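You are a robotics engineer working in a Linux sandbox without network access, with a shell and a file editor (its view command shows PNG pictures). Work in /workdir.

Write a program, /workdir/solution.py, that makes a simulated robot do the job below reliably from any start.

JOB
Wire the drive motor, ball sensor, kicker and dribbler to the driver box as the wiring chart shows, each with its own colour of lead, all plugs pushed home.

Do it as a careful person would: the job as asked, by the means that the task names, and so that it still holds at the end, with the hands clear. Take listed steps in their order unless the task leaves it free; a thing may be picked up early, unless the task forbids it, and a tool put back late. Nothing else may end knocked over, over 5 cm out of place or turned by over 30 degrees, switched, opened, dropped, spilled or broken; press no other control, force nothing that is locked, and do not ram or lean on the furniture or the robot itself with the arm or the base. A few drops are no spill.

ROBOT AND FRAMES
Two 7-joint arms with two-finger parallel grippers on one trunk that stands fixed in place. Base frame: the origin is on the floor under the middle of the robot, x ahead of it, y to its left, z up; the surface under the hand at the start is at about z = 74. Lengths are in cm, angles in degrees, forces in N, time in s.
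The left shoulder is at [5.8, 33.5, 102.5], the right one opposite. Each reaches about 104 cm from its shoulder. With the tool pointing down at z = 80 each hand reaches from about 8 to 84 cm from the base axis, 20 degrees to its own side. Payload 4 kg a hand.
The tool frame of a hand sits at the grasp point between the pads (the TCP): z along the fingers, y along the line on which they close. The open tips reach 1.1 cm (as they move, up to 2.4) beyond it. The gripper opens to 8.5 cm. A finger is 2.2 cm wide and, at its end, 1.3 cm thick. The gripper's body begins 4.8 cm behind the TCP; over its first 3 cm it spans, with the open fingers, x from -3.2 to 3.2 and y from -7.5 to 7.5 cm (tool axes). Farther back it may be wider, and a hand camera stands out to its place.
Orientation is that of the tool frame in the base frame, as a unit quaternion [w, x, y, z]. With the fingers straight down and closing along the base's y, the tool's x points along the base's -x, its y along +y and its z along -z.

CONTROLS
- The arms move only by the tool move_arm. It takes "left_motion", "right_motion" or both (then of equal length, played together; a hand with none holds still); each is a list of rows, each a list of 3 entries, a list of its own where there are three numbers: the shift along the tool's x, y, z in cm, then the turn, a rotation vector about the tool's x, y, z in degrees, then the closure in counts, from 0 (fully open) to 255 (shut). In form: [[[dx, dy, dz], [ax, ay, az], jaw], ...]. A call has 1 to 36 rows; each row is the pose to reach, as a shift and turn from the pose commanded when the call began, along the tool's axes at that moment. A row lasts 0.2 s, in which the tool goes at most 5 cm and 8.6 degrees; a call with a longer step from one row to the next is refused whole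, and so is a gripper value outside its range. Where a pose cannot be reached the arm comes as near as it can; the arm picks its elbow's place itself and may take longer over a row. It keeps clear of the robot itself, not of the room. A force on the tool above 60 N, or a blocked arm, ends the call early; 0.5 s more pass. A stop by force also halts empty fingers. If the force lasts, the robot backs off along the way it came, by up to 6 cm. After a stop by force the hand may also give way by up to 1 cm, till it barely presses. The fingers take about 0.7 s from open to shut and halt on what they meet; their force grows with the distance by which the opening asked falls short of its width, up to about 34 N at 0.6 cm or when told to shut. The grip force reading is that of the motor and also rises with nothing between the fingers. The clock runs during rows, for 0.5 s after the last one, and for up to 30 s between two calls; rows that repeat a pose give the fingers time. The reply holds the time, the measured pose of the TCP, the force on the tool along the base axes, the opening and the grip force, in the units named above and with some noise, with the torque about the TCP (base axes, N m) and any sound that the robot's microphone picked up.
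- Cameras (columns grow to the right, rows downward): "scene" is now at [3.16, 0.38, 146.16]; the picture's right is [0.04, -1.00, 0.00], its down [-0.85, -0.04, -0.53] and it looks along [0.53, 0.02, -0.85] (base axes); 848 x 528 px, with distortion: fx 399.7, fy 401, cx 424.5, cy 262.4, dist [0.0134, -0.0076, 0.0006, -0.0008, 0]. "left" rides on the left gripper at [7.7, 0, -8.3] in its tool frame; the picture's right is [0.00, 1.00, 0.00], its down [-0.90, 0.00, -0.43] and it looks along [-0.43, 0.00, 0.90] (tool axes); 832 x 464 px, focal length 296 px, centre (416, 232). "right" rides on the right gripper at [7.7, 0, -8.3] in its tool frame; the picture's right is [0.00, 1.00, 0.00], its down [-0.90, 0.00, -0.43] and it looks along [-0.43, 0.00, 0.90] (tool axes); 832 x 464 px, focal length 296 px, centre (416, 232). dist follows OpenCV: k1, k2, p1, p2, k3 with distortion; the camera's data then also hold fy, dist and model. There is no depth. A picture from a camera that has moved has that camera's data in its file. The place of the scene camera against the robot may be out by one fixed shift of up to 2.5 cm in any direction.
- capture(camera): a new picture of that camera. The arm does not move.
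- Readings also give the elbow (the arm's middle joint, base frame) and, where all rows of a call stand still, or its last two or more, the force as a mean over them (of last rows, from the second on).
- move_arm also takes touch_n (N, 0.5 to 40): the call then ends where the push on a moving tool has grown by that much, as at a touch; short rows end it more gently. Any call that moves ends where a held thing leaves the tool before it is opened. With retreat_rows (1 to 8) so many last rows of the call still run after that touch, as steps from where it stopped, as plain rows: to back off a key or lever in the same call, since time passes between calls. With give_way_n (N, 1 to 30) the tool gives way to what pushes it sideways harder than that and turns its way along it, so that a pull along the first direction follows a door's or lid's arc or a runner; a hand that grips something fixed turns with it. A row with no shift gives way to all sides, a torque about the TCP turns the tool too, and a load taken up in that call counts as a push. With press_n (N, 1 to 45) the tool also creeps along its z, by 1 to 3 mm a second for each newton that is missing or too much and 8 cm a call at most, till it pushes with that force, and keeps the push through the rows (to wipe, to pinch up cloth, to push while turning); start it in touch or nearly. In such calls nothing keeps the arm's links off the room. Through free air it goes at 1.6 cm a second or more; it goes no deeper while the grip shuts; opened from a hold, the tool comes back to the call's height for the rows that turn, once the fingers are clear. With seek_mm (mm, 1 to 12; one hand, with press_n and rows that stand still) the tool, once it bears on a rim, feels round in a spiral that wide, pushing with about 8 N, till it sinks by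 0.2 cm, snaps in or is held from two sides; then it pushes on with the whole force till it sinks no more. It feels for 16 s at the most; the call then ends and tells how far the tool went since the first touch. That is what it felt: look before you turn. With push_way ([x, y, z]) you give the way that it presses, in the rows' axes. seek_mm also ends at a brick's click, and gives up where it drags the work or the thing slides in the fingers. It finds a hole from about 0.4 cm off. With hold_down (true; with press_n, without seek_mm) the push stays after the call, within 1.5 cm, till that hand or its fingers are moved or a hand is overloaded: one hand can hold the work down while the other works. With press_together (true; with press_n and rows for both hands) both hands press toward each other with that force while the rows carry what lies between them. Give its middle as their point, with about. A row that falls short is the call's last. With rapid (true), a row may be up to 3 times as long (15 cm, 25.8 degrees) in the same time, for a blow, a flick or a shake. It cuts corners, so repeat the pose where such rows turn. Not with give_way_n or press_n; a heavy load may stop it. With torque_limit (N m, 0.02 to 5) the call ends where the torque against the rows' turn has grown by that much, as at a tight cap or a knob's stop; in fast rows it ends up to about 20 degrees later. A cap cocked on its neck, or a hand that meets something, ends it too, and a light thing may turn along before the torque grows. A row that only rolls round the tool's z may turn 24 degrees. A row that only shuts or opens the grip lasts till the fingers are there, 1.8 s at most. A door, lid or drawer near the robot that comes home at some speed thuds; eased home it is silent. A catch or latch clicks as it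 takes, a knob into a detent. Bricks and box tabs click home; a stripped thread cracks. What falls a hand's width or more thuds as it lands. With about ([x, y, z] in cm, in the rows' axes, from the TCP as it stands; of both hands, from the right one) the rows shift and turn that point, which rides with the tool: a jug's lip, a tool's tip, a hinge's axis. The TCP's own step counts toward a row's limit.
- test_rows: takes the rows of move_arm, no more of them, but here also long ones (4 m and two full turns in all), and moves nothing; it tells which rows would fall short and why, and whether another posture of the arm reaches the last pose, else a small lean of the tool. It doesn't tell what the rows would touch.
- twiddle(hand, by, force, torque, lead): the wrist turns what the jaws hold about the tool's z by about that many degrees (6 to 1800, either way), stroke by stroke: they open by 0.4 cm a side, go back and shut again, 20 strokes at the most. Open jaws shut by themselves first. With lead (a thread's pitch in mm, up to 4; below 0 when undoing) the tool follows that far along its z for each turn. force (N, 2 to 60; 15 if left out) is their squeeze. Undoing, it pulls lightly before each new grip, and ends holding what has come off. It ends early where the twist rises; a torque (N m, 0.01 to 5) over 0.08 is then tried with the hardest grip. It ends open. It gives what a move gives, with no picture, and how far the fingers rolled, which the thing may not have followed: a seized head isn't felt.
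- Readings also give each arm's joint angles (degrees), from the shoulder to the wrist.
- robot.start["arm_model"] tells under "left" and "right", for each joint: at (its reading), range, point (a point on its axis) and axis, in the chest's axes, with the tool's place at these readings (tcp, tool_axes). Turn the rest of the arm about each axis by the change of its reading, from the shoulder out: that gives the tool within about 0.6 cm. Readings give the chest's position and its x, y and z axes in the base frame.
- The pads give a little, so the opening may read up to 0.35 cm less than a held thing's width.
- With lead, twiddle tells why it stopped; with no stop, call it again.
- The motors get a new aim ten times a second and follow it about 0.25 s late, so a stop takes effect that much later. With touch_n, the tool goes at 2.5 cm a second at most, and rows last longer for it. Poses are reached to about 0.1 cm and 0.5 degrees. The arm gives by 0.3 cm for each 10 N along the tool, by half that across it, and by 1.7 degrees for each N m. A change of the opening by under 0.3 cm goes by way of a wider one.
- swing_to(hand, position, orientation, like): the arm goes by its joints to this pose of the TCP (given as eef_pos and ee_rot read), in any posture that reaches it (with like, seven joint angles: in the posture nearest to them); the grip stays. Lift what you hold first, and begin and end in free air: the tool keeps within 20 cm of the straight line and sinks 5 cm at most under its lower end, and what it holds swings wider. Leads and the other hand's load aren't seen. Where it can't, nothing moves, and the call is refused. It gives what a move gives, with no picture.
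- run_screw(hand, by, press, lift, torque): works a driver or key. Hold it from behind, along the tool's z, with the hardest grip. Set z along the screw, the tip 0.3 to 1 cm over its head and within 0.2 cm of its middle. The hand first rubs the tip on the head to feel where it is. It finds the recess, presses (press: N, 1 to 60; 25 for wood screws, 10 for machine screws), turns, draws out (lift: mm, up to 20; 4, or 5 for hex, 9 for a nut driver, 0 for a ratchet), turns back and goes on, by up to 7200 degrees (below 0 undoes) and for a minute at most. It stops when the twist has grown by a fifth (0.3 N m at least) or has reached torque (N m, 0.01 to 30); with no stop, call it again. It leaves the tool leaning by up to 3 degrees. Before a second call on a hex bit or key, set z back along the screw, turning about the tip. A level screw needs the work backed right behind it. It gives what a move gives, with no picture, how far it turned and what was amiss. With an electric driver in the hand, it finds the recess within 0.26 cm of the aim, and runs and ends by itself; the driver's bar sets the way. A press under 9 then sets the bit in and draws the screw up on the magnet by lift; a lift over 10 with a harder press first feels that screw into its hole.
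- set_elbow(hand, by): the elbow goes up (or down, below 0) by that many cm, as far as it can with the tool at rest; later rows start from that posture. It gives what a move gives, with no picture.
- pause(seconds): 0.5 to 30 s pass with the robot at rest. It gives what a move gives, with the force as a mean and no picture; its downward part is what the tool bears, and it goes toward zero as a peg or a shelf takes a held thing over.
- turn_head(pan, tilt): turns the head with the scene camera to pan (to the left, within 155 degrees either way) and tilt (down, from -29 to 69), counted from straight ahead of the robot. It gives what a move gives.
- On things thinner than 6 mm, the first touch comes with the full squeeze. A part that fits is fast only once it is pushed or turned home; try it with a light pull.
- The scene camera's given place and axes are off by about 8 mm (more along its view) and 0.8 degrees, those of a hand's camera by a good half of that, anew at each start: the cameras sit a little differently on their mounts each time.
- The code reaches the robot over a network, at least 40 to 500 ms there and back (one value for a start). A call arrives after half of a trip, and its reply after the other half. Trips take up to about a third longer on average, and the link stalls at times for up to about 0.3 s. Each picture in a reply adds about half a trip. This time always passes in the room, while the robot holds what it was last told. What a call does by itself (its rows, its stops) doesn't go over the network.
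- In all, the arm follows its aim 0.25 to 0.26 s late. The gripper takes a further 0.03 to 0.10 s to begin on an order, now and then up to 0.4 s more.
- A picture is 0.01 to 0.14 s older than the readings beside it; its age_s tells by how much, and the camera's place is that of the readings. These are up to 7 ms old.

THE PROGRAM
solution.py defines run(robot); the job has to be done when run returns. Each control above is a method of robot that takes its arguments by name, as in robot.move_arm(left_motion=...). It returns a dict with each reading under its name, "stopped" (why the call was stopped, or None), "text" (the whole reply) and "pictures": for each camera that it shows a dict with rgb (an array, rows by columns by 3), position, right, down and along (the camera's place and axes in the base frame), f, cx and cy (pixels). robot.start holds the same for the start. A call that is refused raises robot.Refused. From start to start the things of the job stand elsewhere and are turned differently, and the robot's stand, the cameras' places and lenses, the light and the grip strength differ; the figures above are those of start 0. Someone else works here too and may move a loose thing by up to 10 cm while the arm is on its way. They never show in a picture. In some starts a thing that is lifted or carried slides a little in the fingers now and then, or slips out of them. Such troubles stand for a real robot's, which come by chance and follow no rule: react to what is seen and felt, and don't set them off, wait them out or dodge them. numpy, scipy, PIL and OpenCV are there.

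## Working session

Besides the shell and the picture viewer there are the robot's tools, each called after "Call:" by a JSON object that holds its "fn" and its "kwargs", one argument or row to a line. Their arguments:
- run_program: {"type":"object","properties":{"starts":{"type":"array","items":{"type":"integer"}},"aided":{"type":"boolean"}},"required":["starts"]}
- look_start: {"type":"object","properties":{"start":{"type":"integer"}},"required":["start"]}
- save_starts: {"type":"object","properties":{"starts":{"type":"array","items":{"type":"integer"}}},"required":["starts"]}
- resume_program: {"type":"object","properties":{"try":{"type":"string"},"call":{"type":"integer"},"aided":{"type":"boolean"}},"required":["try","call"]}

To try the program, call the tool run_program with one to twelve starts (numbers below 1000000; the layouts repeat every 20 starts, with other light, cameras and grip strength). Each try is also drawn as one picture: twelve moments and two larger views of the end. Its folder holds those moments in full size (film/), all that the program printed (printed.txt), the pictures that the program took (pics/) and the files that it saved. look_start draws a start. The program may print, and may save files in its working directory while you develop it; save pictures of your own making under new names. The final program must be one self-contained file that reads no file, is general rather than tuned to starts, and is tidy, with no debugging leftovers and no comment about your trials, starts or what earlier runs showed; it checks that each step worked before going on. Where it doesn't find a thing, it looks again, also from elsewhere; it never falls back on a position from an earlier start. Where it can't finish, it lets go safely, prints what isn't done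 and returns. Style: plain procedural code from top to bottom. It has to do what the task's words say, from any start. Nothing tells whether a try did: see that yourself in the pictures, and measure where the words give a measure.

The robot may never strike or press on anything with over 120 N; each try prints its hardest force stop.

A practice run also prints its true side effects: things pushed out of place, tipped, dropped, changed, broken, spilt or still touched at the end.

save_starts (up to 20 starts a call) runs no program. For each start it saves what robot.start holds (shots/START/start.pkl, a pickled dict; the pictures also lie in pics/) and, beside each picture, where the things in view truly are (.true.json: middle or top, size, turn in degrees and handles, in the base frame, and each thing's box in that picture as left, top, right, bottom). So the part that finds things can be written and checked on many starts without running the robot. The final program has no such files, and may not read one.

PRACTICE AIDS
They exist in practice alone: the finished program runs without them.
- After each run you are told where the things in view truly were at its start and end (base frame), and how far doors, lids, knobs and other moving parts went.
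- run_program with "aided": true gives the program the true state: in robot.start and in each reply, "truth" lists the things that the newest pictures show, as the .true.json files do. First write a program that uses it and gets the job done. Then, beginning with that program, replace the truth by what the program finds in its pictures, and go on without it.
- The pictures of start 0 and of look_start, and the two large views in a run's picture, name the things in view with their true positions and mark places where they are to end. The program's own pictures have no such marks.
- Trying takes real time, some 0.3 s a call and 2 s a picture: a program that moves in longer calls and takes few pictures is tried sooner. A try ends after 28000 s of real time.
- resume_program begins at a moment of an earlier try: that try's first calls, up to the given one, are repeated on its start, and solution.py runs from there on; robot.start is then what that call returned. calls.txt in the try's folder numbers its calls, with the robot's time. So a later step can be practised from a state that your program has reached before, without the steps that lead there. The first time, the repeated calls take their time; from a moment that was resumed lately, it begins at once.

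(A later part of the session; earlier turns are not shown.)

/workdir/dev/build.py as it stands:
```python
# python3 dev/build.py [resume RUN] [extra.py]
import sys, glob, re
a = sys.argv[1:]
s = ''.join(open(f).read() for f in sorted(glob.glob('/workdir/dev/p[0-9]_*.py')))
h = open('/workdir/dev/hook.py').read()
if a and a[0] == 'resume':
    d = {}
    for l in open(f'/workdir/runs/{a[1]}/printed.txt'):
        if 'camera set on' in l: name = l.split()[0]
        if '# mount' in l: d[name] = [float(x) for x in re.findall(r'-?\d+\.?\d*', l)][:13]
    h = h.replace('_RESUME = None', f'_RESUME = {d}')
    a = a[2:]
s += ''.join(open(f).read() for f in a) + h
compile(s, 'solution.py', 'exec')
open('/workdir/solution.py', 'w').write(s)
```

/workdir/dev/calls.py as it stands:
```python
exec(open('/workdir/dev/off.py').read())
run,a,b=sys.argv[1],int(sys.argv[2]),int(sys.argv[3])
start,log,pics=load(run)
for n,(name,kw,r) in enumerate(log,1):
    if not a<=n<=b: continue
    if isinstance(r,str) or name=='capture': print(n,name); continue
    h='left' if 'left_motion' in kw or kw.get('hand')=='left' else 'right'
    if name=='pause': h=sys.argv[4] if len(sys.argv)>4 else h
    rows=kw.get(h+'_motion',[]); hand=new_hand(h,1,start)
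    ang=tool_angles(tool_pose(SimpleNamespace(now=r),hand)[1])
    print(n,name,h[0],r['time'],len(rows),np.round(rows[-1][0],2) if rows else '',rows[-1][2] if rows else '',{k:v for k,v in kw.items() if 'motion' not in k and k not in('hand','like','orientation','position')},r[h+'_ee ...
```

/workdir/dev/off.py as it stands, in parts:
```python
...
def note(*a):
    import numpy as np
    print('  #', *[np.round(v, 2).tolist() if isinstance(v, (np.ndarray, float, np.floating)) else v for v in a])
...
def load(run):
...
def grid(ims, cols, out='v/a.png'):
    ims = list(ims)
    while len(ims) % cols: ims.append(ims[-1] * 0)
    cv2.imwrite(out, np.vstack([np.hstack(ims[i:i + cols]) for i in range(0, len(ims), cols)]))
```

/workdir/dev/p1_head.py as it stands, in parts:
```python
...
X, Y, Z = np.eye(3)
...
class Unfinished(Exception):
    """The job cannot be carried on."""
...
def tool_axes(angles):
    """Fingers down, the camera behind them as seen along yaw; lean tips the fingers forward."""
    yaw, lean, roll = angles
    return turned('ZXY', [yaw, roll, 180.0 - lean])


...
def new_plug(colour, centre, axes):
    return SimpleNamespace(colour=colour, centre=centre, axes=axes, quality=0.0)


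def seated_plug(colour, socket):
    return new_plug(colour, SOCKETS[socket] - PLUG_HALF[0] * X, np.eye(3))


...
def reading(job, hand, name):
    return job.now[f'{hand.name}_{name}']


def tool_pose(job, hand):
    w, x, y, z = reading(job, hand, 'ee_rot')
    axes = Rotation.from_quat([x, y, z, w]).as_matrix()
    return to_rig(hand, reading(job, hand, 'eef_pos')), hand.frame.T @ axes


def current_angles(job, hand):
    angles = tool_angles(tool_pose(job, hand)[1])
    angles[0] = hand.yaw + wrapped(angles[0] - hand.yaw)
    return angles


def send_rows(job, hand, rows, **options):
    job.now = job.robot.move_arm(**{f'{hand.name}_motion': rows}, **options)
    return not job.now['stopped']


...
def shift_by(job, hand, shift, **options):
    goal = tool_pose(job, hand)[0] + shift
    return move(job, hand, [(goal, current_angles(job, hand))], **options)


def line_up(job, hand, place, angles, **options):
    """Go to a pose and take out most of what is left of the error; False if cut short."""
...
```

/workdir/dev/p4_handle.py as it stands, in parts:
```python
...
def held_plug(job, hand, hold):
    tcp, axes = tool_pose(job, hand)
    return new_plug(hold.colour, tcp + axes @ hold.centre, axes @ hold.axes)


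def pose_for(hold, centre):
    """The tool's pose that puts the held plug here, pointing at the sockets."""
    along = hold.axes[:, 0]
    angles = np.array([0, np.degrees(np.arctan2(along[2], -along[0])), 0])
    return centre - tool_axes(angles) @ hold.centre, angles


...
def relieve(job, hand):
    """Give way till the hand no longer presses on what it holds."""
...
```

View /workdir/runs/011_start0/film.png

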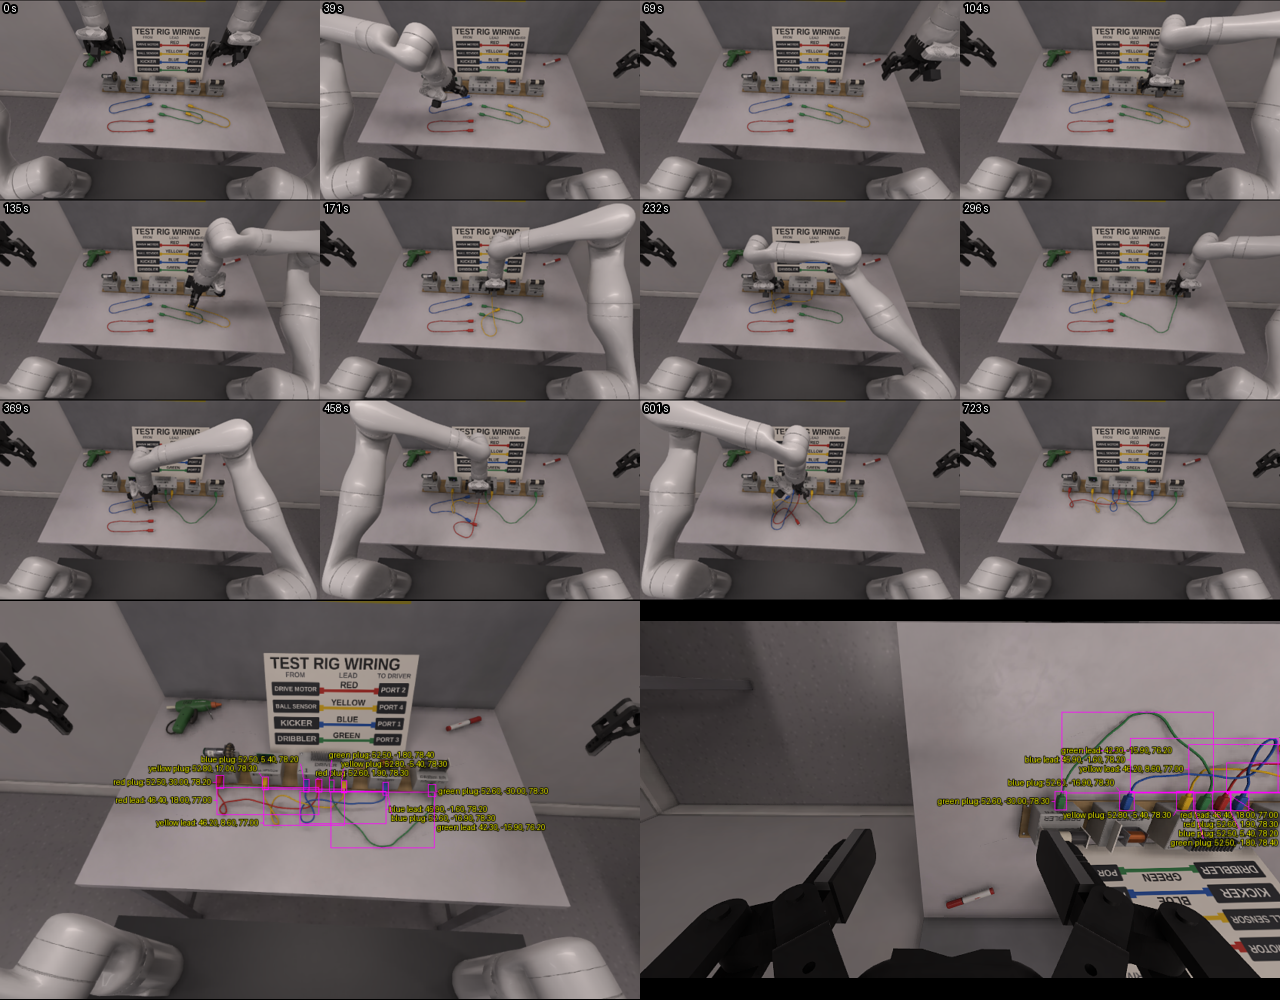

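```bash
cd /workdir; sed -n 125,215p runs/011_start0/printed.txt | cut -c1-200; python3 dev/calls.py 011_start0 168 183
```

```text
  # pic 39 call 171
  # survey 354.9 [None, 'yellow', None, None, 'green', 'yellow', None, 'green'] 
      red [-17.75, 5.59, 0.7] ypr [-85.6, -0.0, 0.9] q 0.94 
      red [-22.95, 5.31, 0.7] ypr [-86.9, 0.2, 0.8] q 0.92 
      blue [-2.59, 8.58, 0.7] ypr [-71.7, -0.1, 0.6] q 0.92 
      blue [-7.52, 7.08, 0.7] ypr [-70.7, -0.0, 0.5] q 0.74
blue plug to socket 6 with the right hand
  # step True 2.61 {'place': [-7.72, 7.64, 2.93], 'angles': [-70.66, 10.03, 0.0], 'gap': 3.0, 'lean': 10, 'cost': 0.8, 'blocked': 0}
  # pic 40 call 174
  # close blue [-7.6, 7.07, 0.66] ypr [-72.8, 0.7, 4.8] q 0.95
  # pic 41 call 176
  # closer blue [-7.59, 7.04, 0.64] ypr [-73.0, 0.3, 4.2] q 0.95
  # grip {'place': [-7.68, 7.34, 2.93], 'angles': [-73.02, 2.67, 0.0], 'gap': 2.4, 'lean': 3, 'cost': 12.76, 'blocked': 205}
  # down [0.01, 0.08, 0.08] [0.1, 0.5, 1.0]
  # stopped 179 stopped in row 3 (right hand): the force on the tool passed its limit at 166 N (the readings are from after th
  # gap 0.18 [-0.3, -0.1, 0.7]
  # FAILED
  # pic 42 call 185
  # survey 381.7 [None, 'yellow', None, None, 'green', 'yellow', None, 'green'] 
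      red [-22.94, 5.28, 0.7] ypr [-86.8, 0.2, 0.6] q 0.92 
      red [-20.19, 5.6, 0.7] ypr [-97.7, 0.1, 0.4] q 0.92 
      blue [-2.59, 8.57, 0.7] ypr [-72.2, -0.0, 0.6] q 0.92 
      blue [-17.23, 7.05, 0.7] ypr [-122.4, 0.0, 0.5] q 0.88
red plug to socket 0 with the left hand
  # step True 3.53 {'place': [-20.11, 6.19, 2.93], 'angles': [-97.71, 9.89, 0.0], 'gap': 3.0, 'lean': 10, 'cost': 0.8, 'blocked': 0}
  # pic 43 call 194
  # close red [-20.24, 5.55, 0.66] ypr [-97.5, 1.1, 3.2] q 0.98
  # pic 44 call 196
  # closer red [-20.24, 5.53, 0.64] ypr [-97.6, 1.5, 3.0] q 0.98
  # grip {'place': [-20.21, 5.79, 2.94], 'angles': [-97.58, 1.54, 0.0], 'gap': 2.0, 'lean': 3, 'cost': 14.28, 'blocked': 255}
  # stopped 200 stopped in row 8 (left hand): the force on the tool changed by as much as was asked; the commanded pose now li
  # down [0.02, 0.11, 0.9] [0.8, 0.3, 0.2]
  # FAILED
  # pic 45 call 206
  # survey 420.9 [None, 'yellow', None, None, 'green', 'yellow', None, 'green'] 
      red [-23.03, 5.32, 0.7] ypr [-86.3, 0.0, 0.9] q 1.00 
      red [-20.29, 5.61, 0.7] ypr [-98.1, -0.0, 0.8] q 1.00 
      blue [-17.41, 6.99, 0.7] ypr [-121.8, 0.1, 0.6] q 0.94 
      blue [-2.68, 8.63, 0.7] ypr [-72.0, 0.1, 0.6] q 0.94
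red plug to socket 3 with the left hand
  # step True 3.1 {'place': [-23.06, 5.91, 2.93], 'angles': [-86.31, 9.96, 0.0], 'gap': 3.0, 'lean': 10, 'cost': 0.8, 'blocked': 0}
  # pic 46 call 210
  # close red [-22.97, 5.27, 0.66] ypr [-86.2, 0.8, 4.0] q 0.98
  # pic 47 call 212
  # closer red [-22.98, 5.26, 0.65] ypr [-86.2, 1.7, 4.2] q 1.00
  # grip {'place': [-23.43, 5.48, 2.91], 'angles': [-86.16, 1.28, 11.0], 'gap': 2.0, 'lean': 3, 'cost': 14.82, 'blocked': 250}
  # stopped 216 stopped in row 10 (left hand): the force on the tool changed by as much as was asked; the commanded pose now l
  # down [-0.05, 0.19, 0.4] [0.4, 1.6, -0.6]
  # gap 1.43 [0.2, 0.5, 0.4]
  # pic 48 call 218
  # hold [-0.51, -0.05, 2.85] 3.96 0.78 was [-0.34, -0.0, 2.71] 3.02
  # pic 49 call 225
  # hold [-0.48, -0.04, 2.87] 4.17 0.67 was [-0.34, -0.0, 2.71] 3.02
  # 226 heard: snap
  # pushed [0.08, 0.09, 0.07] [-13.8, 5.3, 4.8] [0.16, 0.2, 0.14]
  # pic 50 call 231
  # seat 3 red [-1.37, 1.82, 4.25] ypr [-0.1, 0.1, -2.9] q 1.00
  # pic 51 call 235
  # survey 475.7 [None, 'yellow', None, 'red', 'green', 'yellow', None, 'green'] 
      red [-19.59, 3.54, 0.7] ypr [-103.5, 0.0, 0.8] q 0.85 
      blue [-2.65, 8.59, 0.7] ypr [-72.6, 0.1, 0.6] q 0.90 
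      blue [-17.45, 6.95, 0.7] ypr [-122.9, 0.0, 0.3] q 0.75
red plug to socket 0 with the left hand
  # step True 3.36 {'place': [-19.45, 4.11, 2.93], 'angles': [-103.48, 9.96, 0.0], 'gap': 3.0, 'lean': 10, 'cost': 0.8, 'blocked': 0}
  # pic 52 call 241
  # close red [-19.55, 3.47, 0.67] ypr [-103.1, 1.0, 3.0] q 0.84
  # pic 53 call 243
  # closer red [-19.57, 3.51, 0.7] ypr [-102.7, 2.6, 3.7] q 0.86
  # grip {'place': [-19.71, 4.97, 3.09], 'angles': [-102.72, 17.4, 11.0], 'gap': 2.4, 'lean': 20, 'cost': 13.78, 'blocked': 176}
  # stopped 247 stopped in row 10 (left hand): the force on the tool changed by as much as was asked; the commanded pose now l
  # down [0.11, -0.15, 0.52] [-0.4, 0.0, 2.8]
  # FAILED
  # pic 54 call 254
  # survey 508.4 [None, 'yellow', None, 'red', 'green', 'yellow', None, 'green'] 
      red [-19.45, 3.48, 0.7] ypr [-101.8, 0.0, 0.9] q 0.88 
      blue [-2.64, 8.62, 0.7] ypr [-72.5, 0.1, 0.6] q 0.94 
      blue [-17.37, 6.93, 0.7] ypr [-121.8, 0.0, 0.4] q 0.75
red plug to socket 0 with the left hand
  # step True 4.51 {'place': [-19.25, 4.41, 2.64], 'angles': [-101.81, 9.99, 0.0], 'gap': 3.0, 'lean': 10, 'cost': 0.6, 'blocked': 0}
  # pic 55 call 259
  # close red [-19.48, 3.44, 0.66] ypr [-101.4, 0.7, 2.9] q 0.80
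  # pic 56 call 261
  # closer red [-19.47, 3.41, 0.62] ypr [-101.5, 1.8, 2.5] q 0.90
  # grip {'place': [-19.42, 3.65, 2.52], 'angles': [-101.49, 1.19, 0.0], 'gap': 2.4, 'lean': 3, 'cost': 13.21, 'blocked': 252}
  # stopped 265 stopped in row 6 (left hand): the force on the tool changed by as much as was asked; the commanded pose now li
  # down [0.03, 0.01, 1.34] [0.9, 0.1, 3.5]
  # FAILED
  # pic 57 call 273
  # survey 539.9 [None, 'yellow', None, 'red', 'green', 'yellow', None, 'green'] 
      red [-19.52, 3.5, 0.7] ypr [-102.0, -0.0, 0.8] q 0.88 
      blue [-2.64, 8.6, 0.7] ypr [-72.4, 0.0, 0.6] q 0.90 
168 capture
169 move_arm r 352.8 5 [ 3.07  0.   -6.63] 183 {} [45.93, -1.57, 92.17] [ 0.1 -0.2  0.1] [1.2, -0.8, 0.1] 2.4  
170 move_arm r 354.9 7 [ 12.06  -2.39 -19.85] 183 {} [33.85, -4.09, 112.09] [-0.   0.2 -0.2] [0.1, 0.1, -0.2] 2.4  
171 capture
172 move_arm r 359.7 11 [-5.9   8.9  20.02] 165 {} [39.76, 4.62, 91.78] [-70.8  10.   -0.4] [-0.1, 0.5, 0.0] 3.0  
173 move_arm r 360.7 2 [0.29 0.11 1.19] 165 {} [39.85, 4.77, 90.59] [-70.6  10.    0.3] [0.1, 0.5, 0.4] 3.0  
174 capture
175 move_arm r 363.1 6 [1.8  6.92 6.94] 165 {} [46.25, 7.53, 83.39] [-70.6   9.9  -0.1] [-1.0, 0.0, -0.8] 3.0  
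176 capture
177 move_arm r 366.4 6 [ 0.51 -0.04  4.17] 183 {'touch_n': 5} [46.31, 7.23, 79.24] [-73.2   2.6   0.1] [-0.3, -0.5, 0.8] 2.4  
178 move_arm r 369.1 10 [ 0.19 -0.01  2.24] 183 {'touch_n': 4} [46.29, 7.39, 77.07] [-72.7   2.8   0.1] [0.1, 0.5, 1.0] 2.4  
179 move_arm r 372.6 3 [0 0 0] 255 {} [46.32, 7.53, 78.2] [-73.5   2.1   0.6] [0.24, -0.57, 4.82] 0.18 stopped in row 3 (right hand): 
180 move_arm r 374.1 3 [0 0 0] 183 {} [46.38, 7.52, 78.18] [-73.3   2.2   0.8] [0.01, -0.13, 0.26] 2.35  
181 move_arm r 376.0 6 [-0.26  0.09 -6.49] 183 {} [46.41, 7.62, 84.78] [-73.3   2.3   0.9] [0.5, 0.5, 0.3] 2.35  
182 move_arm r 377.6 4 [-0.17 -0.32 -7.29] 183 {} [45.94, 7.53, 91.95] [-73.3  -0.   -0.2] [0.4, -0.1, -1.1] 2.35  
183 move_arm r 379.6 7 [ -3.81  -7.43 -10.04] 183 {} [39.88, 1.57, 101.97] [-36.8   0.   -0.1] [-0.3, 1.2, 0.1] 2.35  
```

```bash
cd /workdir; cat > /tmp/p.py <<'E'
exec(open('/workdir/dev/off.py').read())
run=sys.argv[1]
start,log,pics=load(run)
ims=[]
for k in sys.argv[2:]:
    im=pics[int(k)].pic['rgb'][::-1,::-1,::-1].copy()
    cv2.putText(im,k,(5,20),0,.7,(255,0,255),2)
    ims.append(im)
grid(ims,2 if len(ims)>1 else 1)
E
cp /tmp/p.py dev/pics.py; python3 dev/pics.py 011_start0 39 40 41 42 43 44; python3 - <<'E'
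exec(open('/workdir/dev/off.py').read())
start,log,pics=load('011_start0')
print(log[178][2]['text'])
E
```

```text
time: 372.6
left_eef_pos: [40.0, 50.02, 110.02]
left_ee_rot: [-0.002, -0.002, 1.0, 0.002]
left_force: [-0.8, 0.2, -0.4]
left_mean force: [0.14, 0.05, -0.06]
left_torque: [-0.02, 0.0, -0.01]
left_finger_gap: 8.53
left_finger_force: 0.0
left_joint angles: [-78.3, 35.9, -94.3, 84.8, -143.8, -96.9, -12.3]
left_elbow: [9.7, 56.97, 137.21]
right_eef_pos: [46.32, 7.53, 78.2]
right_ee_rot: [0.018, 0.598, 0.801, -0.007]
right_force: [-0.3, -0.1, 0.7]
right_mean force: [0.24, -0.57, 4.82]
right_torque: [0.0, -0.09, 0.03]
right_finger_gap: 0.18
right_finger_force: 34.1
right_joint angles: [22.0, 63.1, -52.2, 76.1, -127.3, -66.7, -153.9]
right_elbow: [40.88, -19.78, 122.3]
right joints allow a turn about the tool's z of: [50.0, -340.0]
chest position: [-0.01, 0.02, 102.46]
chest axes: [[1.0, 0.0, 0.0], [0.0, 1.0, -0.0001], [0.0, 0.0001, 1.0]]
head pan, tilt: [2.5, 58.0]
stops so far: 1, the hardest at 166 N
stopped in row 3 (right hand): the force on the tool passed its limit at 166 N (the readings are from after the stop); the commanded pose is now the measured one
```

View /workdir/v/a.png

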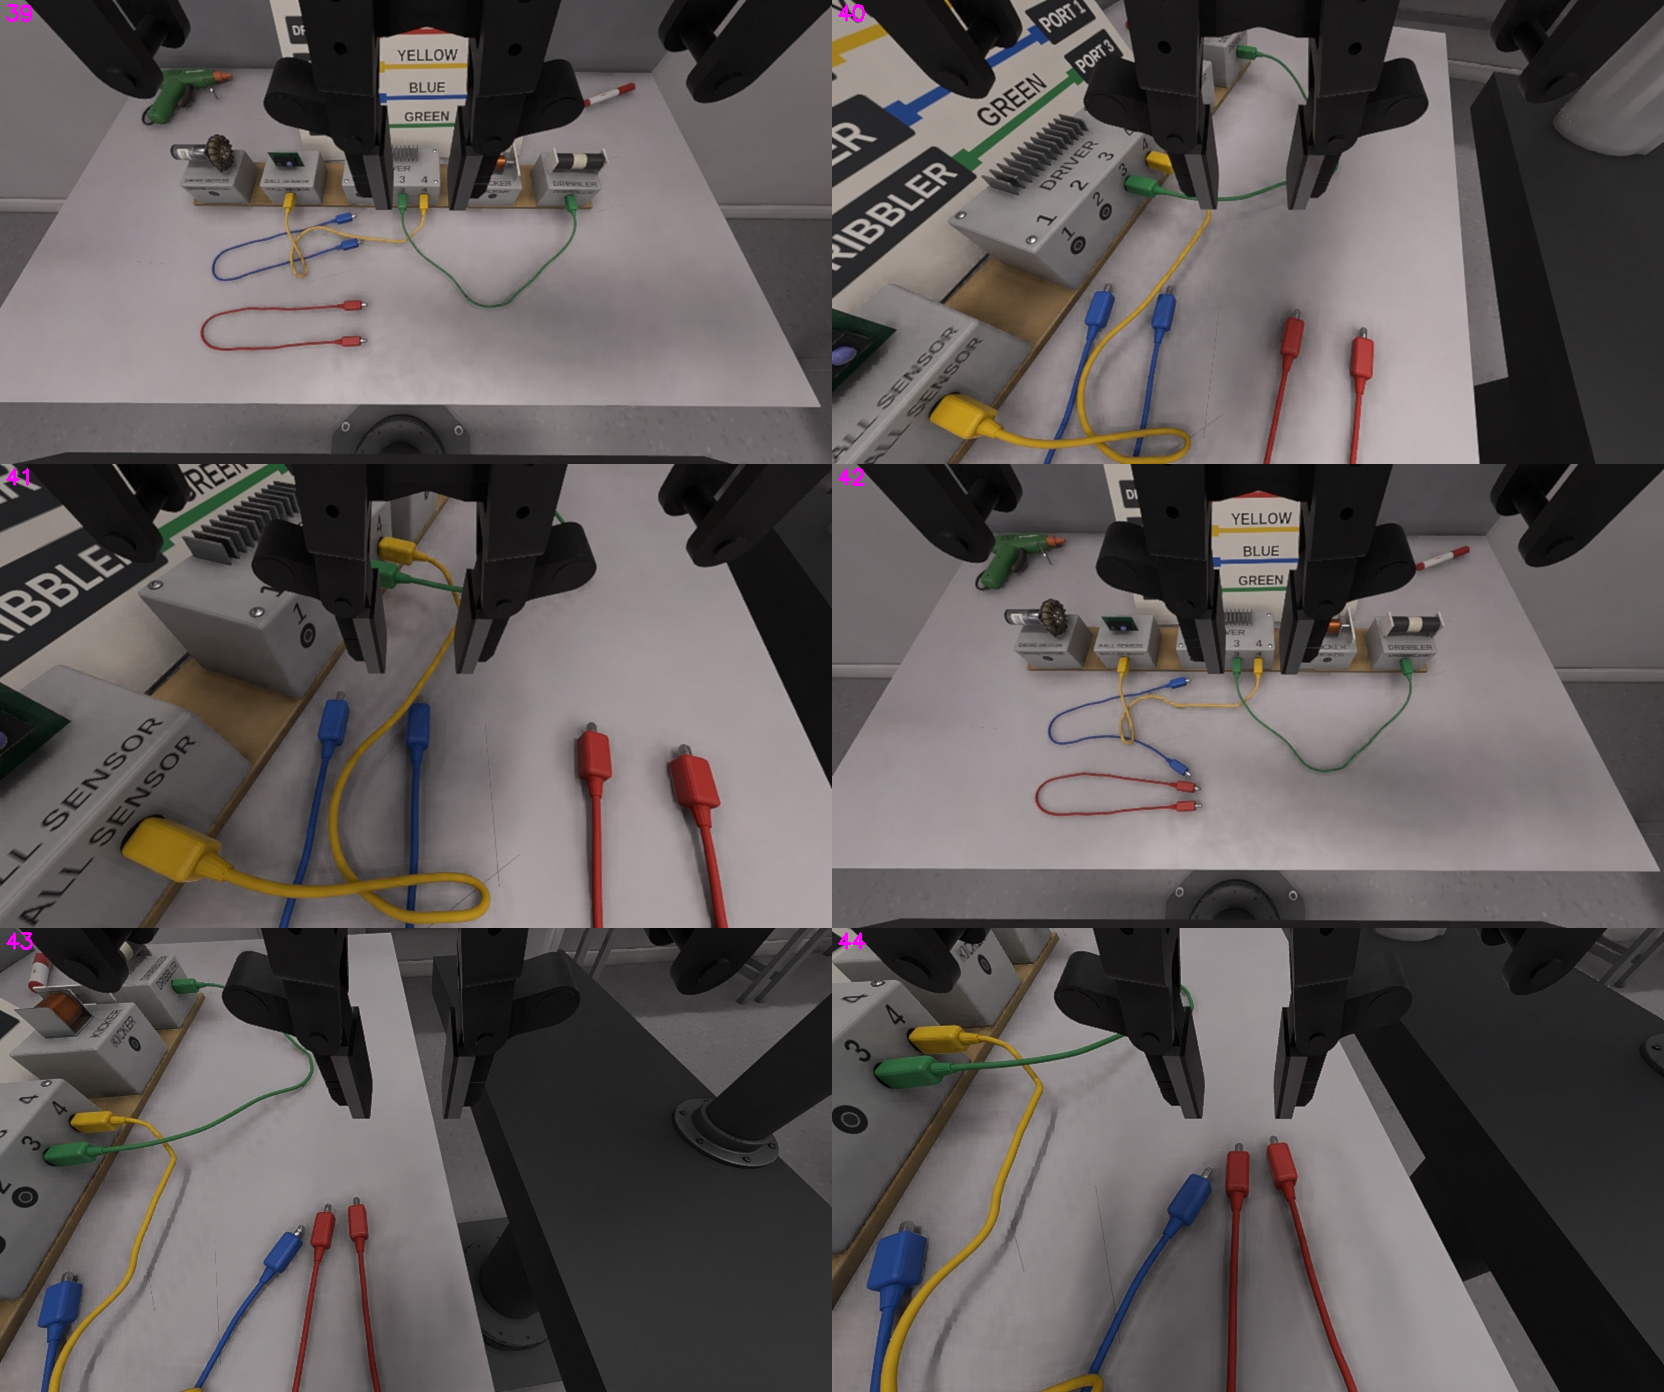

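```bash
cd /workdir; sed -n 66,112p runs/011_start6/printed.txt | cut -c1-170; python3 dev/calls.py 011_start6 114 126 | cut -c1-200; sed -n 130,180p runs/011_start7/printed.txt | cut -c1-170; python3 dev/calls.py 011_start7 210 224 | cut -c1-200
```

```text
  # grip {'place': [-8.93, -1.35, 2.53], 'angles': [48.14, 1.85, 0.0], 'gap': 3.0, 'lean': 3, 'cost': 0.21, 'blocked': 0}
  # down [0.06, -0.08, 0.24] [-1.0, -0.1, -0.1]
  # gap 1.39 [-0.2, -0.5, 0.0]
  # pic 24 call 105
  # hold [-0.35, 0.03, 2.3] 1.7 1.0 was [-0.21, 0.0, 2.14] 2.85
  # pic 25 call 112
  # hold [-0.32, 0.04, 2.34] 1.39 1.0 was [-0.21, 0.0, 2.14] 2.85
  # pushed [-0.36, -0.05, -0.13] [-15.7, -4.9, 1.7] [-0.12, 0.34, -0.19]
  # pic 26 call 114
  # hold [-0.33, 0.03, 2.31] -0.24 1.0 was [-0.21, 0.0, 2.14] 2.85
  # pic 27 call 119
  # hold [-0.33, 0.05, 2.3] 1.5 1.0 was [-0.21, 0.0, 2.14] 2.85
  # stopped 120 stopped in row 23 (right hand): the force on the tool changed by as much as was asked; the commanded pose now 
  # pushed [-1.32, 0.01, 0.16] [-3.1, -2.2, 0.0] [-0.02, 0.06, -0.02]
  # pic 28 call 121
  # hold [-0.31, 0.04, 2.31] 0.79 1.0 was [-0.21, 0.0, 2.14] 2.85
  # FAILED
  # pic 29 call 131
  # survey 255.0 [None, None, None, None, None, 'yellow', None, None] 
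      red [-19.85, 14.91, 0.7] ypr [-128.9, -0.0, -0.5] q 0.90 
      red [-23.97, 18.17, 0.7] ypr [-127.5, -0.0, -0.9] q 0.78 
      yellow [-6.53, 18.29, 0.7] ypr [19.3, 0.3, 0.6] q 0.96 
      green [-26.51, -11.16, 0.7] ypr [175.0, 0.0, 1.2] q 0.98 
      green [-23.86, 5.74, 0.7] ypr [137.3, 0.0, -1.5] q 0.87
yellow plug to socket 1 with the right hand
  # step True 1.03 {'place': [-7.04, 18.11, 2.64], 'angles': [19.34, 9.71, 0.0], 'gap': 3.0, 'lean': 10, 'cost': 0.21, 'blocked': 0}
  # pic 30 call 135
  # close yellow [-6.51, 18.22, 0.67] ypr [18.8, 1.7, -1.6] q 0.98
  # pic 31 call 137
  # closer yellow [-6.46, 18.22, 0.62] ypr [19.0, 1.8, -1.6] q 0.98
  # grip {'place': [-6.69, 18.14, 2.52], 'angles': [18.98, 1.25, 0.0], 'gap': 3.0, 'lean': 3, 'cost': 0.21, 'blocked': 0}
  # down [-0.05, 0.08, -0.02] [-0.2, -0.1, -0.4]
  # gap 1.38 [-0.2, -0.4, 0.6]
  # pic 32 call 142
  # hold [-0.36, 0.02, 2.05] 2.86 1.0 was [-0.21, -0.0, 1.91] 3.24
  # pic 33 call 149
  # hold [-0.36, 0.05, 2.1] 2.38 1.0 was [-0.21, -0.0, 1.91] 3.24
  # stopped 150 stopped in row 22 (right hand): the force on the tool changed by as much as was asked; the commanded pose now 
  # pushed [-1.17, -0.0, -0.14] [-1.0, -1.9, 0.1] [-0.04, 0.0, -0.01]
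  # pic 34 call 151
  # hold [-0.38, 0.04, 2.07] 2.12 1.0 was [-0.21, -0.0, 1.91] 3.24
  # pic 35 call 154
  # hold [-0.35, 0.03, 2.08] 2.39 0.98 was [-0.21, -0.0, 1.91] 3.24
  # 155 heard: snap
  # pushed [0.07, -0.06, -0.08] [-12.0, -4.7, 4.0] [-0.11, 0.1, -0.11]
  # pic 36 call 160
  # seat 1 yellow [-1.38, 16.99, 4.25] ypr [0.4, 0.1, 0.3] q 1.00
114 capture
115 move_arm r 229.3 6 [ 1.64  0.01 -0.06] 255 {} [46.86, 16.99, 80.27] [0.1 3.3 0.5] [7.2, 5.5, -3.7] 1.39  
116 move_arm r 230.8 3 [ 1.62  0.07 -0.27] 255 {'touch_n': 7} [44.78, 17.04, 80.51] [ 0.1  2.6 -0.3] [-0.1, -0.1, 0.0] 1.39  
117 move_arm r 231.8 2 [-0.22  0.01  0.04] 255 {'touch_n': 7} [45.01, 17.09, 80.47] [-0.   2.6 -0.3] [1.0, 1.1, 0.6] 1.39  
118 move_arm r 232.8 2 [-0.11 -0.02  0.02] 255 {'touch_n': 7} [45.04, 16.97, 80.5] [ 0.1  2.6 -0.3] [0.0, 0.0, 0.1] 1.39  
119 capture
120 move_arm r 238.8 32 [-3.04 -0.    0.14] 255 {'touch_n': 19} [45.93, 17.07, 80.61] [ 0.3  2.2 -0.2] [-3.1, -2.2, 0.0] 1.39 stopped in row 23 (right hand) 
121 capture
122 move_arm r 240.5 3 [ 0.68  0.   -0.03] 255 {} [45.44, 17.1, 80.48] [ 0.2  2.7 -0.1] [0.4, -0.1, 0.3] 1.39  
123 move_arm r 243.4 2 [ 5.81  0.02 -0.28] 255 {'touch_n': 8} [39.53, 17.11, 80.55] [ 0.3  2.7 -0.1] [0.6, -0.3, 0.3] 1.39  
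124 move_arm r 245.8 9 [0.16 0.01 3.33] 255 {'touch_n': 4} [39.53, 17.0, 77.08] [ 0.2  2.7 -0.1] [-0.1, 0.1, 1.2] 1.39  
125 move_arm r 247.3 3 [0 0 0] 165 {} [39.52, 17.0, 77.09] [ 0.2  2.7 -0.1] [-0.05, 0.12, 0.06] 3.0  
126 move_arm r 249.1 6 [-0.31 -0.01 -6.49] 165 {} [39.4, 17.02, 83.83] [ 0.2  2.7 -0.1] [-0.1, 0.7, -0.4] 3.0  
  # step True 1.79 {'place': [-27.71, 5.01, 2.59], 'angles': [-98.35, 3.02, 0.0], 'gap': 3.0, 'lean': 3, 'cost': 0.21, 'blocked': 0}
  # pic 40 call 172
  # close red [-27.76, 4.65, 0.66] ypr [-97.1, 0.2, 6.4] q 0.91
  # pic 41 call 174
  # closer red [-27.79, 4.73, 0.75] ypr [-97.5, 1.2, 3.6] q 0.95
  # grip {'place': [-27.76, 4.98, 2.64], 'angles': [-97.46, 1.83, 0.0], 'gap': 3.0, 'lean': 3, 'cost': 0.21, 'blocked': 0}
  # down [0.07, -0.01, 0.09] [-1.5, 0.8, 0.8]
  # gap 1.39 [1.0, -0.6, 0.5]
  # pic 42 call 178
  # hold [-0.25, -0.02, 2.1] 5.38 0.89 was [-0.19, -0.0, 1.99] 2.95
  # pic 43 call 183
  # hold [-0.33, -0.0, 2.18] 4.47 0.98 was [-0.19, -0.0, 1.99] 2.95
  # stopped 184 stopped in row 26 (left hand): the force on the tool changed by as much as was asked; the commanded pose now l
  # 184 heard: snap
  # pushed [-0.03, 0.04, 0.06] [-0.9, 0.5, 0.4] [-0.01, 0.07, -0.01]
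  # pic 44 call 187
  # seat 3 red [-1.39, 1.8, 4.25] ypr [-0.1, 0.1, 1.5] q 1.00
  # pic 45 call 191
  # survey 443.9 ['red', 'yellow', 'blue', 'red', None, 'yellow', None, None] 
      blue [0.81, 5.54, 0.7] ypr [-1.2, 0.0, -0.6] q 0.85 
      green [-18.97, 2.1, 0.7] ypr [88.4, 0.1, -1.2] q 0.62
green plug to socket 4 with the right hand
  # step True 4.64 {'place': [-18.98, 1.5, 2.93], 'angles': [88.35, 9.93, 0.0], 'gap': 3.0, 'lean': 10, 'cost': 0.8, 'blocked': 0}
  # pic 46 call 201
  # close green [-18.97, 2.13, 0.66] ypr [86.8, 0.7, -5.3] q 0.65
  # pic 47 call 203
  # closer green [-18.97, 2.17, 0.65] ypr [86.8, 1.8, -2.9] q 0.73
  # grip {'place': [-18.51, 1.56, 3.18], 'angles': [86.81, 18.25, 11.0], 'gap': 3.0, 'lean': 20, 'cost': 7.69, 'blocked': 39}
  # down [0.0, -0.0, -0.02] [0.3, -0.7, 0.2]
  # gap 1.5 [0.3, 0.0, 1.2]
  # pic 48 call 207
  # hold [-0.1, -0.01, 2.62] 16.57 0.5 was [0.27, -0.0, 2.66] 19.93
  # pic 49 call 212
  # hold [-0.17, -0.04, 2.72] 20.74 0.78 was [0.27, -0.0, 2.66] 19.93
  # stopped 213 stopped in row 26 (right hand): the force on the tool changed by as much as was asked; the commanded pose now 
  # 213 heard: snap
  # pushed [-0.51, 0.15, 0.03] [-0.6, 0.2, 0.1] [0.02, 0.05, 0.05]
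  # pic 50 call 214
  # hold [-0.22, -0.03, 2.81] 20.2 0.88 was [0.27, -0.0, 2.66] 19.93
  # 216 heard: pop
  # pic 51 call 219
  # hold [-0.17, -0.05, 2.82] 20.67 0.92 was [0.27, -0.0, 2.66] 19.93
  # stopped 220 stopped in row 26 (right hand): the force on the tool changed by as much as was asked; the commanded pose now 
  # 220 heard: snap
  # pushed [-0.5, 0.09, 0.03] [-1.9, 0.8, 2.0] [-0.01, 0.0, 0.07]
  # pic 52 call 221
  # hold [-0.16, -0.02, 2.79] 20.14 0.92 was [0.27, -0.0, 2.66] 19.93
  # 223 heard: pop
  # FAILED
  # pic 53 call 229
  # survey 522.6 ['red', 'yellow', 'blue', 'red', None, 'yellow', None, None] 
210 move_arm r 486.7 3 [-3.33 -0.11  3.57] 255 {'touch_n': 7} [50.36, 8.22, 80.81] [ 0.2 19.9 -0. ] [-0.9, -0.4, 0.4] 1.53  
211 move_arm r 488.0 2 [ 0.   -0.04 -0.07] 255 {'touch_n': 7} [50.35, 8.16, 80.95] [-0.2 19.8  0.4] [-0.2, -0.1, 0.4] 1.53  
212 capture
213 move_arm r 494.5 26 [-2.29  0.01  0.83] 255 {'touch_n': 19} [51.48, 8.32, 80.92] [ 0.4 18.6  0.2] [-0.6, 0.2, 0.1] 1.45 stopped in row 26 (right hand) SNAP
214 capture
215 move_arm r 496.8 4 [ 1.03  0.01 -0.35] 255 {} [51.06, 8.27, 80.92] [ 0.2 19.2  0.4] [8.0, 3.0, -1.3] 1.45  
216 move_arm r 498.0 2 [ 0.7  -0.09 -0.2 ] 255 {'touch_n': 7} [49.8, 8.25, 80.88] [ 0.3 19.1 -0.3] [0.3, 0.3, 0.6] 1.45  
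217 move_arm r 499.2 2 [-0.25 -0.04  0.09] 255 {'touch_n': 7} [50.02, 8.22, 80.92] [ 0.2 19.6 -0.3] [0.1, -0.9, 0.4] 1.45  
218 move_arm r 500.3 2 [-0.14 -0.02  0.07] 255 {'touch_n': 7} [50.21, 8.17, 80.87] [-0.1 19.8  0.2] [-0.1, -0.1, -0.5] 1.45  
219 capture
220 move_arm r 506.9 27 [-2.43  0.    0.87] 255 {'touch_n': 19} [51.46, 8.27, 80.91] [ 0.3 19.3 -0.1] [-1.9, 0.8, 2.0] 1.45 stopped in row 26 (right hand) SNAP
221 capture
222 move_arm r 509.0 4 [ 1.04  0.01 -0.36] 255 {} [50.72, 8.28, 80.85] [-0.1 20.3  0.2] [2.2, 1.6, 2.9] 1.45  
223 move_arm r 512.3 3 [ 6.01 -0.01 -2.22] 255 {'touch_n': 8} [44.05, 8.21, 80.8] [-0.2 19.9 -0.1] [-0.9, -0.1, 0.0] 1.45  
224 move_arm r 514.9 9 [1.12 0.   3.08] 255 {'touch_n': 4} [43.97, 8.16, 77.44] [-0.2 19.8 -0.1] [-0.3, -0.3, 0.7] 1.45  
```

```bash
cd /workdir; for s in 0 2 4 5 6 7; do echo == $s; grep -E "plug to socket|pushed|snap|stopped|seat " runs/011_start$s/printed.txt | sed -e 's/stopped in row.*/STOP/' -e 's/plug to socket//' -e 's/with the//' -e 's/heard: //' -e 's/ypr.*//' | tr -d '\n' | sed -E 's/(red|yellow|blue|green)  /\n\1 /g; s/ +# +/ | /g' | cut -c1-260; echo; done
```

```text
== 0

yellow 5  right hand | 80 snap | pushed [0.04, 0.03, -0.1] [-11.6, -3.0, 5.4] [-0.06, 0.13, -0.13] | seat 5 yellow [-1.4, -5.39, 4.25] 
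yellow 1  right hand | 108 snap | pushed [0.04, 0.14, -0.04] [-14.2, -8.3, 2.9] [-0.21, 0.33, -0.2] | seat 1 yellow [-1.41, 17.01, 4.25] 
green 7  right hand | 137 snap | pushed [0.09, 0.08, -0.04] [-17.1, 3.8, 2.7] [0.07, 0.25, 0.02] | seat 7 green [-1.39, -29.98, 4.25] 
green 4  right hand | 163 snap | pushed [0.04, 0.03, -0.13] [-14.0, -3.1, 2.0] [-0.08, 0.16, -0.11] | seat 4 green [-1.38, -1.8, 4.25] 
blue 6  right hand | stopped 179 STOP
red 0  left hand | stopped 200 STOP
red 3  left hand | stopped 216 STOP | 226 snap | pushed [0.08, 0.09, 0.07] [-13.8, 5.3, 4.8] [0.16, 0.2, 0.14] | seat 3 red [-1.37, 1.82, 4.25] 
red 0  left hand | stopped 247 STOP
red 0  left hand | stopped 265 STOP
blue 2  left hand | 298 snap | pushed [0.09, -0.03, 0.06] [-15.0, 1.7, 3.3] [0.08, 0.31, 0.06] | seat 2 blue [-1.45, 5.38, 4.25] 
blue 6  left hand | 323 snap | pushed [-0.02, 0.11, -0.05] [-11.3, 5.6, 1.1] [0.13, 0.23, 0.14] | seat 6 blue [-1.41, -16.96, 4.25] 
red 0  left hand | 354 snap | pushed [0.1, 0.04, 0.04] [-15.1, 2.2, 9.0] [0.05, 0.12, 0.12] | seat 0 red [-1.38, 29.97, 4.25] 

== 2

yellow 5  right hand | 81 snap | pushed [-0.04, 0.0, -0.1] [-14.7, -5.2, 3.1] [-0.12, 0.24, -0.16] | seat 5 yellow [-1.39, -5.4, 4.25] 
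yellow 1  right hand | 109 snap | pushed [-0.07, -0.0, 0.08] [-12.5, -5.5, 2.7] [-0.1, 0.21, -0.13] | seat 1 yellow [-1.36, 16.96, 4.25] 
green 4  right hand | 141 snap | pushed [-0.07, -0.06, -0.03] [-17.0, -4.0, 3.0] [-0.07, 0.23, -0.15] | seat 4 green [-1.38, -1.82, 4.25] 
blue 2  left hand | 174 snap | pushed [-0.1, -0.05, -0.02] [-17.0, 2.3, 4.1] [0.04, 0.15, 0.08] | seat 2 blue [-1.4, 5.41, 4.25] 
blue 6  left hand | 201 snap | pushed [-0.03, -0.07, -0.01] [-14.7, 7.0, 6.7] [0.13, 0.15, 0.15] | seat 6 blue [-1.38, -16.99, 4.25] 
green 7  right hand | stopped 226 STOP
green 7  right hand | 257 snap | pushed [0.03, -0.05, -0.11] [-17.3, 0.1, 5.1] [-0.01, 0.35, -0.07] | seat 7 green [-1.42, -30.0, 4.25] 
red 3  left hand | 293 snap | pushed [-0.03, -0.05, -0.05] [-13.5, -1.2, -0.3] [-0.03, 0.3, 0.0] | seat 3 red [-1.39, 1.8, 4.25] 

== 4

yellow 1  right hand | 81 snap | pushed [-0.02, -0.02, 0.08] [-14.2, -7.1, 4.6] [-0.18, 0.29, -0.15] | seat 1 yellow [-1.37, 16.98, 4.25] 
yellow 5  right hand | 109 snap | pushed [0.08, -0.03, -0.07] [-15.1, -0.8, 1.4] [-0.03, 0.26, -0.07] | seat 5 yellow [-1.4, -5.41, 4.25] 
blue 2  left hand | 143 snap | pushed [-0.07, -0.04, 0.02] [-15.9, 4.5, 5.8] [0.07, 0.25, 0.13] | seat 2 blue [-1.35, 5.4, 4.25] 
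blue 6  left hand | 169 snap | pushed [-0.12, -0.05, 0.07] [-14.2, 7.8, 4.1] [0.18, 0.1, 0.21] | seat 6 blue [-1.37, -16.99, 4.25] 
red 0  left hand | 197 snap | pushed [-0.02, -0.03, 0.08] [-17.0, 1.6, 3.8] [0.06, 0.21, 0.13] | seat 0 red [-1.36, 29.98, 4.25] 
red 3  left hand | 224 snap | pushed [-0.08, -0.02, 0.0] [-16.7, 2.7, 3.7] [0.05, 0.14, 0.11] | seat 3 red [-1.39, 1.8, 4.25] 
green 4  left hand | 250 snap | pushed [0.06, -0.03, -0.04] [-13.1, 0.2, -2.0] [0.01, 0.25, 0.02] | seat 4 green [-1.33, -1.8, 4.25] 

== 5

yellow 5  right hand | stopped 82 STOP | 82 snap | pushed [-0.15, 0.02, 0.01] [-1.1, -3.0, -0.2] [-0.03, 0.03, -0.06] | seat 5 yellow [-1.42, -5.42, 4.25] 
blue 2  left hand | 115 snap | pushed [-0.01, 0.02, -0.0] [-14.4, 2.3, 1.4] [0.08, 0.3, 0.02] | seat 2 blue [-1.39, 5.4, 4.25] 
blue 6  left hand | 143 snap | pushed [-0.06, 0.02, 0.01] [-12.8, 4.1, 2.0] [0.11, 0.24, 0.14] | seat 6 blue [-1.42, -17.01, 4.25] 
red 3  left hand | 176 snap | pushed [-0.05, 0.02, 0.05] [-14.7, -0.6, 3.0] [-0.02, 0.26, -0.01] | seat 3 red [-1.4, 1.81, 4.25] 
green 4  right hand | stopped 206 STOP | 206 snap | pushed [0.01, 0.02, -0.11] [-0.8, -0.3, 0.3] [-0.01, 0.0, 0.01] | seat 4 green [-1.39, -1.77, 4.25] 
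red 3  left hand | stopped 236 STOP | stopped 238 STOP
yellow 1  right hand | stopped 269 STOP | pushed [-1.35, 0.26, -0.02] [-1.7, -0.7, -0.8] [-0.02, 0.04, -0.04] | 274 snap | pushed [0.03, -0.01, -0.15] [-9.9, -4.6, 0.3] [-0.06, 0.22, -0.19] | seat 1 yellow [-1.35, 16.98, 4.25] 

== 6

yellow 5  right hand | 85 snap | pushed [0.11, -0.02, -0.11] [-12.8, -3.7, 1.6] [-0.07, 0.22, -0.11] | seat 5 yellow [-1.39, -5.38, 4.25] 
yellow 1  right hand | pushed [-0.36, -0.05, -0.13] [-15.7, -4.9, 1.7] [-0.12, 0.34, -0.19] | stopped 120 STOP | pushed [-1.32, 0.01, 0.16] [-3.1, -2.2, 0.0] [-0.02, 0.06, -0.02]
yellow 1  right hand | stopped 150 STOP | pushed [-1.17, -0.0, -0.14] [-1.0, -1.9, 0.1] [-0.04, 0.0, -0.01] | 155 snap | pushed [0.07, -0.06, -0.08] [-12.0, -4.7, 4.0] [-0.11, 0.1, -0.11] | seat 1 yellow [-1.38, 16.99, 4.25] 
green 4  right hand | 187 snap | pushed [0.01, -0.01, 0.06] [-13.8, -4.9, 1.9] [-0.1, 0.15, -0.07] | seat 4 green [-1.37, -1.78, 4.25] 
green 7  right hand | 217 snap | pushed [-0.04, -0.08, 0.04] [-16.7, -2.2, 5.2] [-0.02, 0.28, -0.08] | seat 7 green [-1.37, -29.99, 4.25] 
red 0  left hand | 255 snap | pushed [0.07, -0.11, -0.05] [-11.0, -1.8, 3.2] [-0.05, 0.23, -0.12] | seat 0 red [-1.37, 29.95, 4.25] 
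red 3  right hand | 293 snap | pushed [-0.01, -0.03, 0.02] [-11.9, -2.7, 0.2] [-0.02, 0.23, -0.09] | seat 3 red [-1.38, 1.8, 4.25] 
blue 2  right hand | stopped 311 STOP | pushed [-0.34, 0.04, 0.04] [-15.9, -3.0, 2.0] [-0.08, 0.42, -0.05] | pushed [-0.23, 0.01, 0.07] [-17.0, -2.6, 3.7] [-0.09, 0.4, -0.07] | stopped 332 STOP

== 7

yellow 5  right hand | stopped 76 STOP | 76 snap | pushed [-0.06, 0.03, 0.02] [0.2, -1.6, -0.1] [0.0, 0.05, 0.0] | seat 5 yellow [-1.4, -5.38, 4.25] 
yellow 1  right hand | 98 snap | pushed [-0.01, 0.02, -0.18] [-13.5, -6.5, 1.2] [-0.14, 0.3, -0.19] | seat 1 yellow [-1.45, 16.99, 4.25] 
blue 2  left hand | 132 snap | pushed [-0.04, 0.04, 0.07] [-15.9, 4.1, 6.8] [0.05, 0.23, 0.09] | seat 2 blue [-1.41, 5.41, 4.25] 
red 0  left hand | 157 snap | pushed [0.03, 0.03, 0.03] [-15.7, 0.7, 3.0] [0.01, 0.22, -0.02] | seat 0 red [-1.37, 29.99, 4.25] 
red 3  left hand | stopped 184 STOP | 184 snap | pushed [-0.03, 0.04, 0.06] [-0.9, 0.5, 0.4] [-0.01, 0.07, -0.01] | seat 3 red [-1.39, 1.8, 4.25] 
green 4  right hand | stopped 213 STOP | 213 snap | pushed [-0.51, 0.15, 0.03] [-0.6, 0.2, 0.1] [0.02, 0.05, 0.05] | stopped 220 STOP | 220 snap | pushed [-0.5, 0.09, 0.03] [-1.9, 0.8, 2.0] [-0.01, 0.0, 0.07]
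blue 6  left hand | 252 snap | pushed [0.0, -0.04, 0.02] [-12.6, 2.9, 3.1] [0.05, 0.18, -0.01] | seat 6 blue [-1.4, -17.02, 4.25] 
green 7  left hand | 278 snap | pushed [-0.01, 0.07, 0.05] [-14.2, 8.8, 5.4] [0.19, 0.15, 0.19] | seat 7 green [-1.38, -29.98, 4.25] 
```

```bash
cd /workdir; cat > /tmp/x2.py <<'E'

def wire(job):
    hand=job.hands[1]; hand.jaw=255
    hold=new_plug('yellow',np.array([-0.21,0,2.14]),tool_axes((0,2.85,0)).T)
    home=seated_plug('yellow',1).centre; standoff=home-2.0*X
    def st(tag): note(tag, held_plug(job,hand,hold).centre-home, current_angles(job,hand), job.now.get('right_mean force',reading(job,hand,'force')), job.now['time'])
    still=[[[0,0,0],[0,0,0],255]]
    for rep in range(3):
      off=np.array([[0,0,0],[0,0.15,0.15],[0,-0.15,-0.15]][rep])
      for mode in 'PGSQ':
        line_up(job,hand,*pose_for(hold,standoff+off),touch_n=7); st(mode+' at')
        way=(X@tool_pose(job,hand)[1]).tolist()
        if mode=='P':
            shift_by(job,hand,2.85*X,step=0.1,settle=1,touch_n=19)
        if mode=='G':
            shift_by(job,hand,2.85*X,step=0.1,settle=1,give_way_n=2)
        if mode=='S':
            shift_by(job,hand,0.5*X,step=0.1,touch_n=3)
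            send_rows(job,hand,still*3,press_n=18,seek_mm=6,push_way=way); print(job.now['text'].split('\n')[-1][:300])
        if mode=='Q':
            shift_by(job,hand,0.5*X,step=0.1,touch_n=3)
            send_rows(job,hand,still*8,press_n=18,give_way_n=2,push_way=way); print(job.now['text'].split('\n')[-1][:300])
        st('    pushed')
        relieve(job,hand); st('    relieved')
        shift_by(job,hand,(standoff[0]-0.3-held_plug(job,hand,hold).centre[0])*X,step=0.3)
    job.hands=[]; raise Unfinished("x")
E
python3 dev/build.py resume 011_start6 /tmp/x2.py; sed -n 110,114p runs/011_start6/calls.txt
```

```text
110 220.2 s move_arm
111 220.2 s capture
112 227.0 s move_arm
113 227.1 s capture
114 229.3 s move_arm
```

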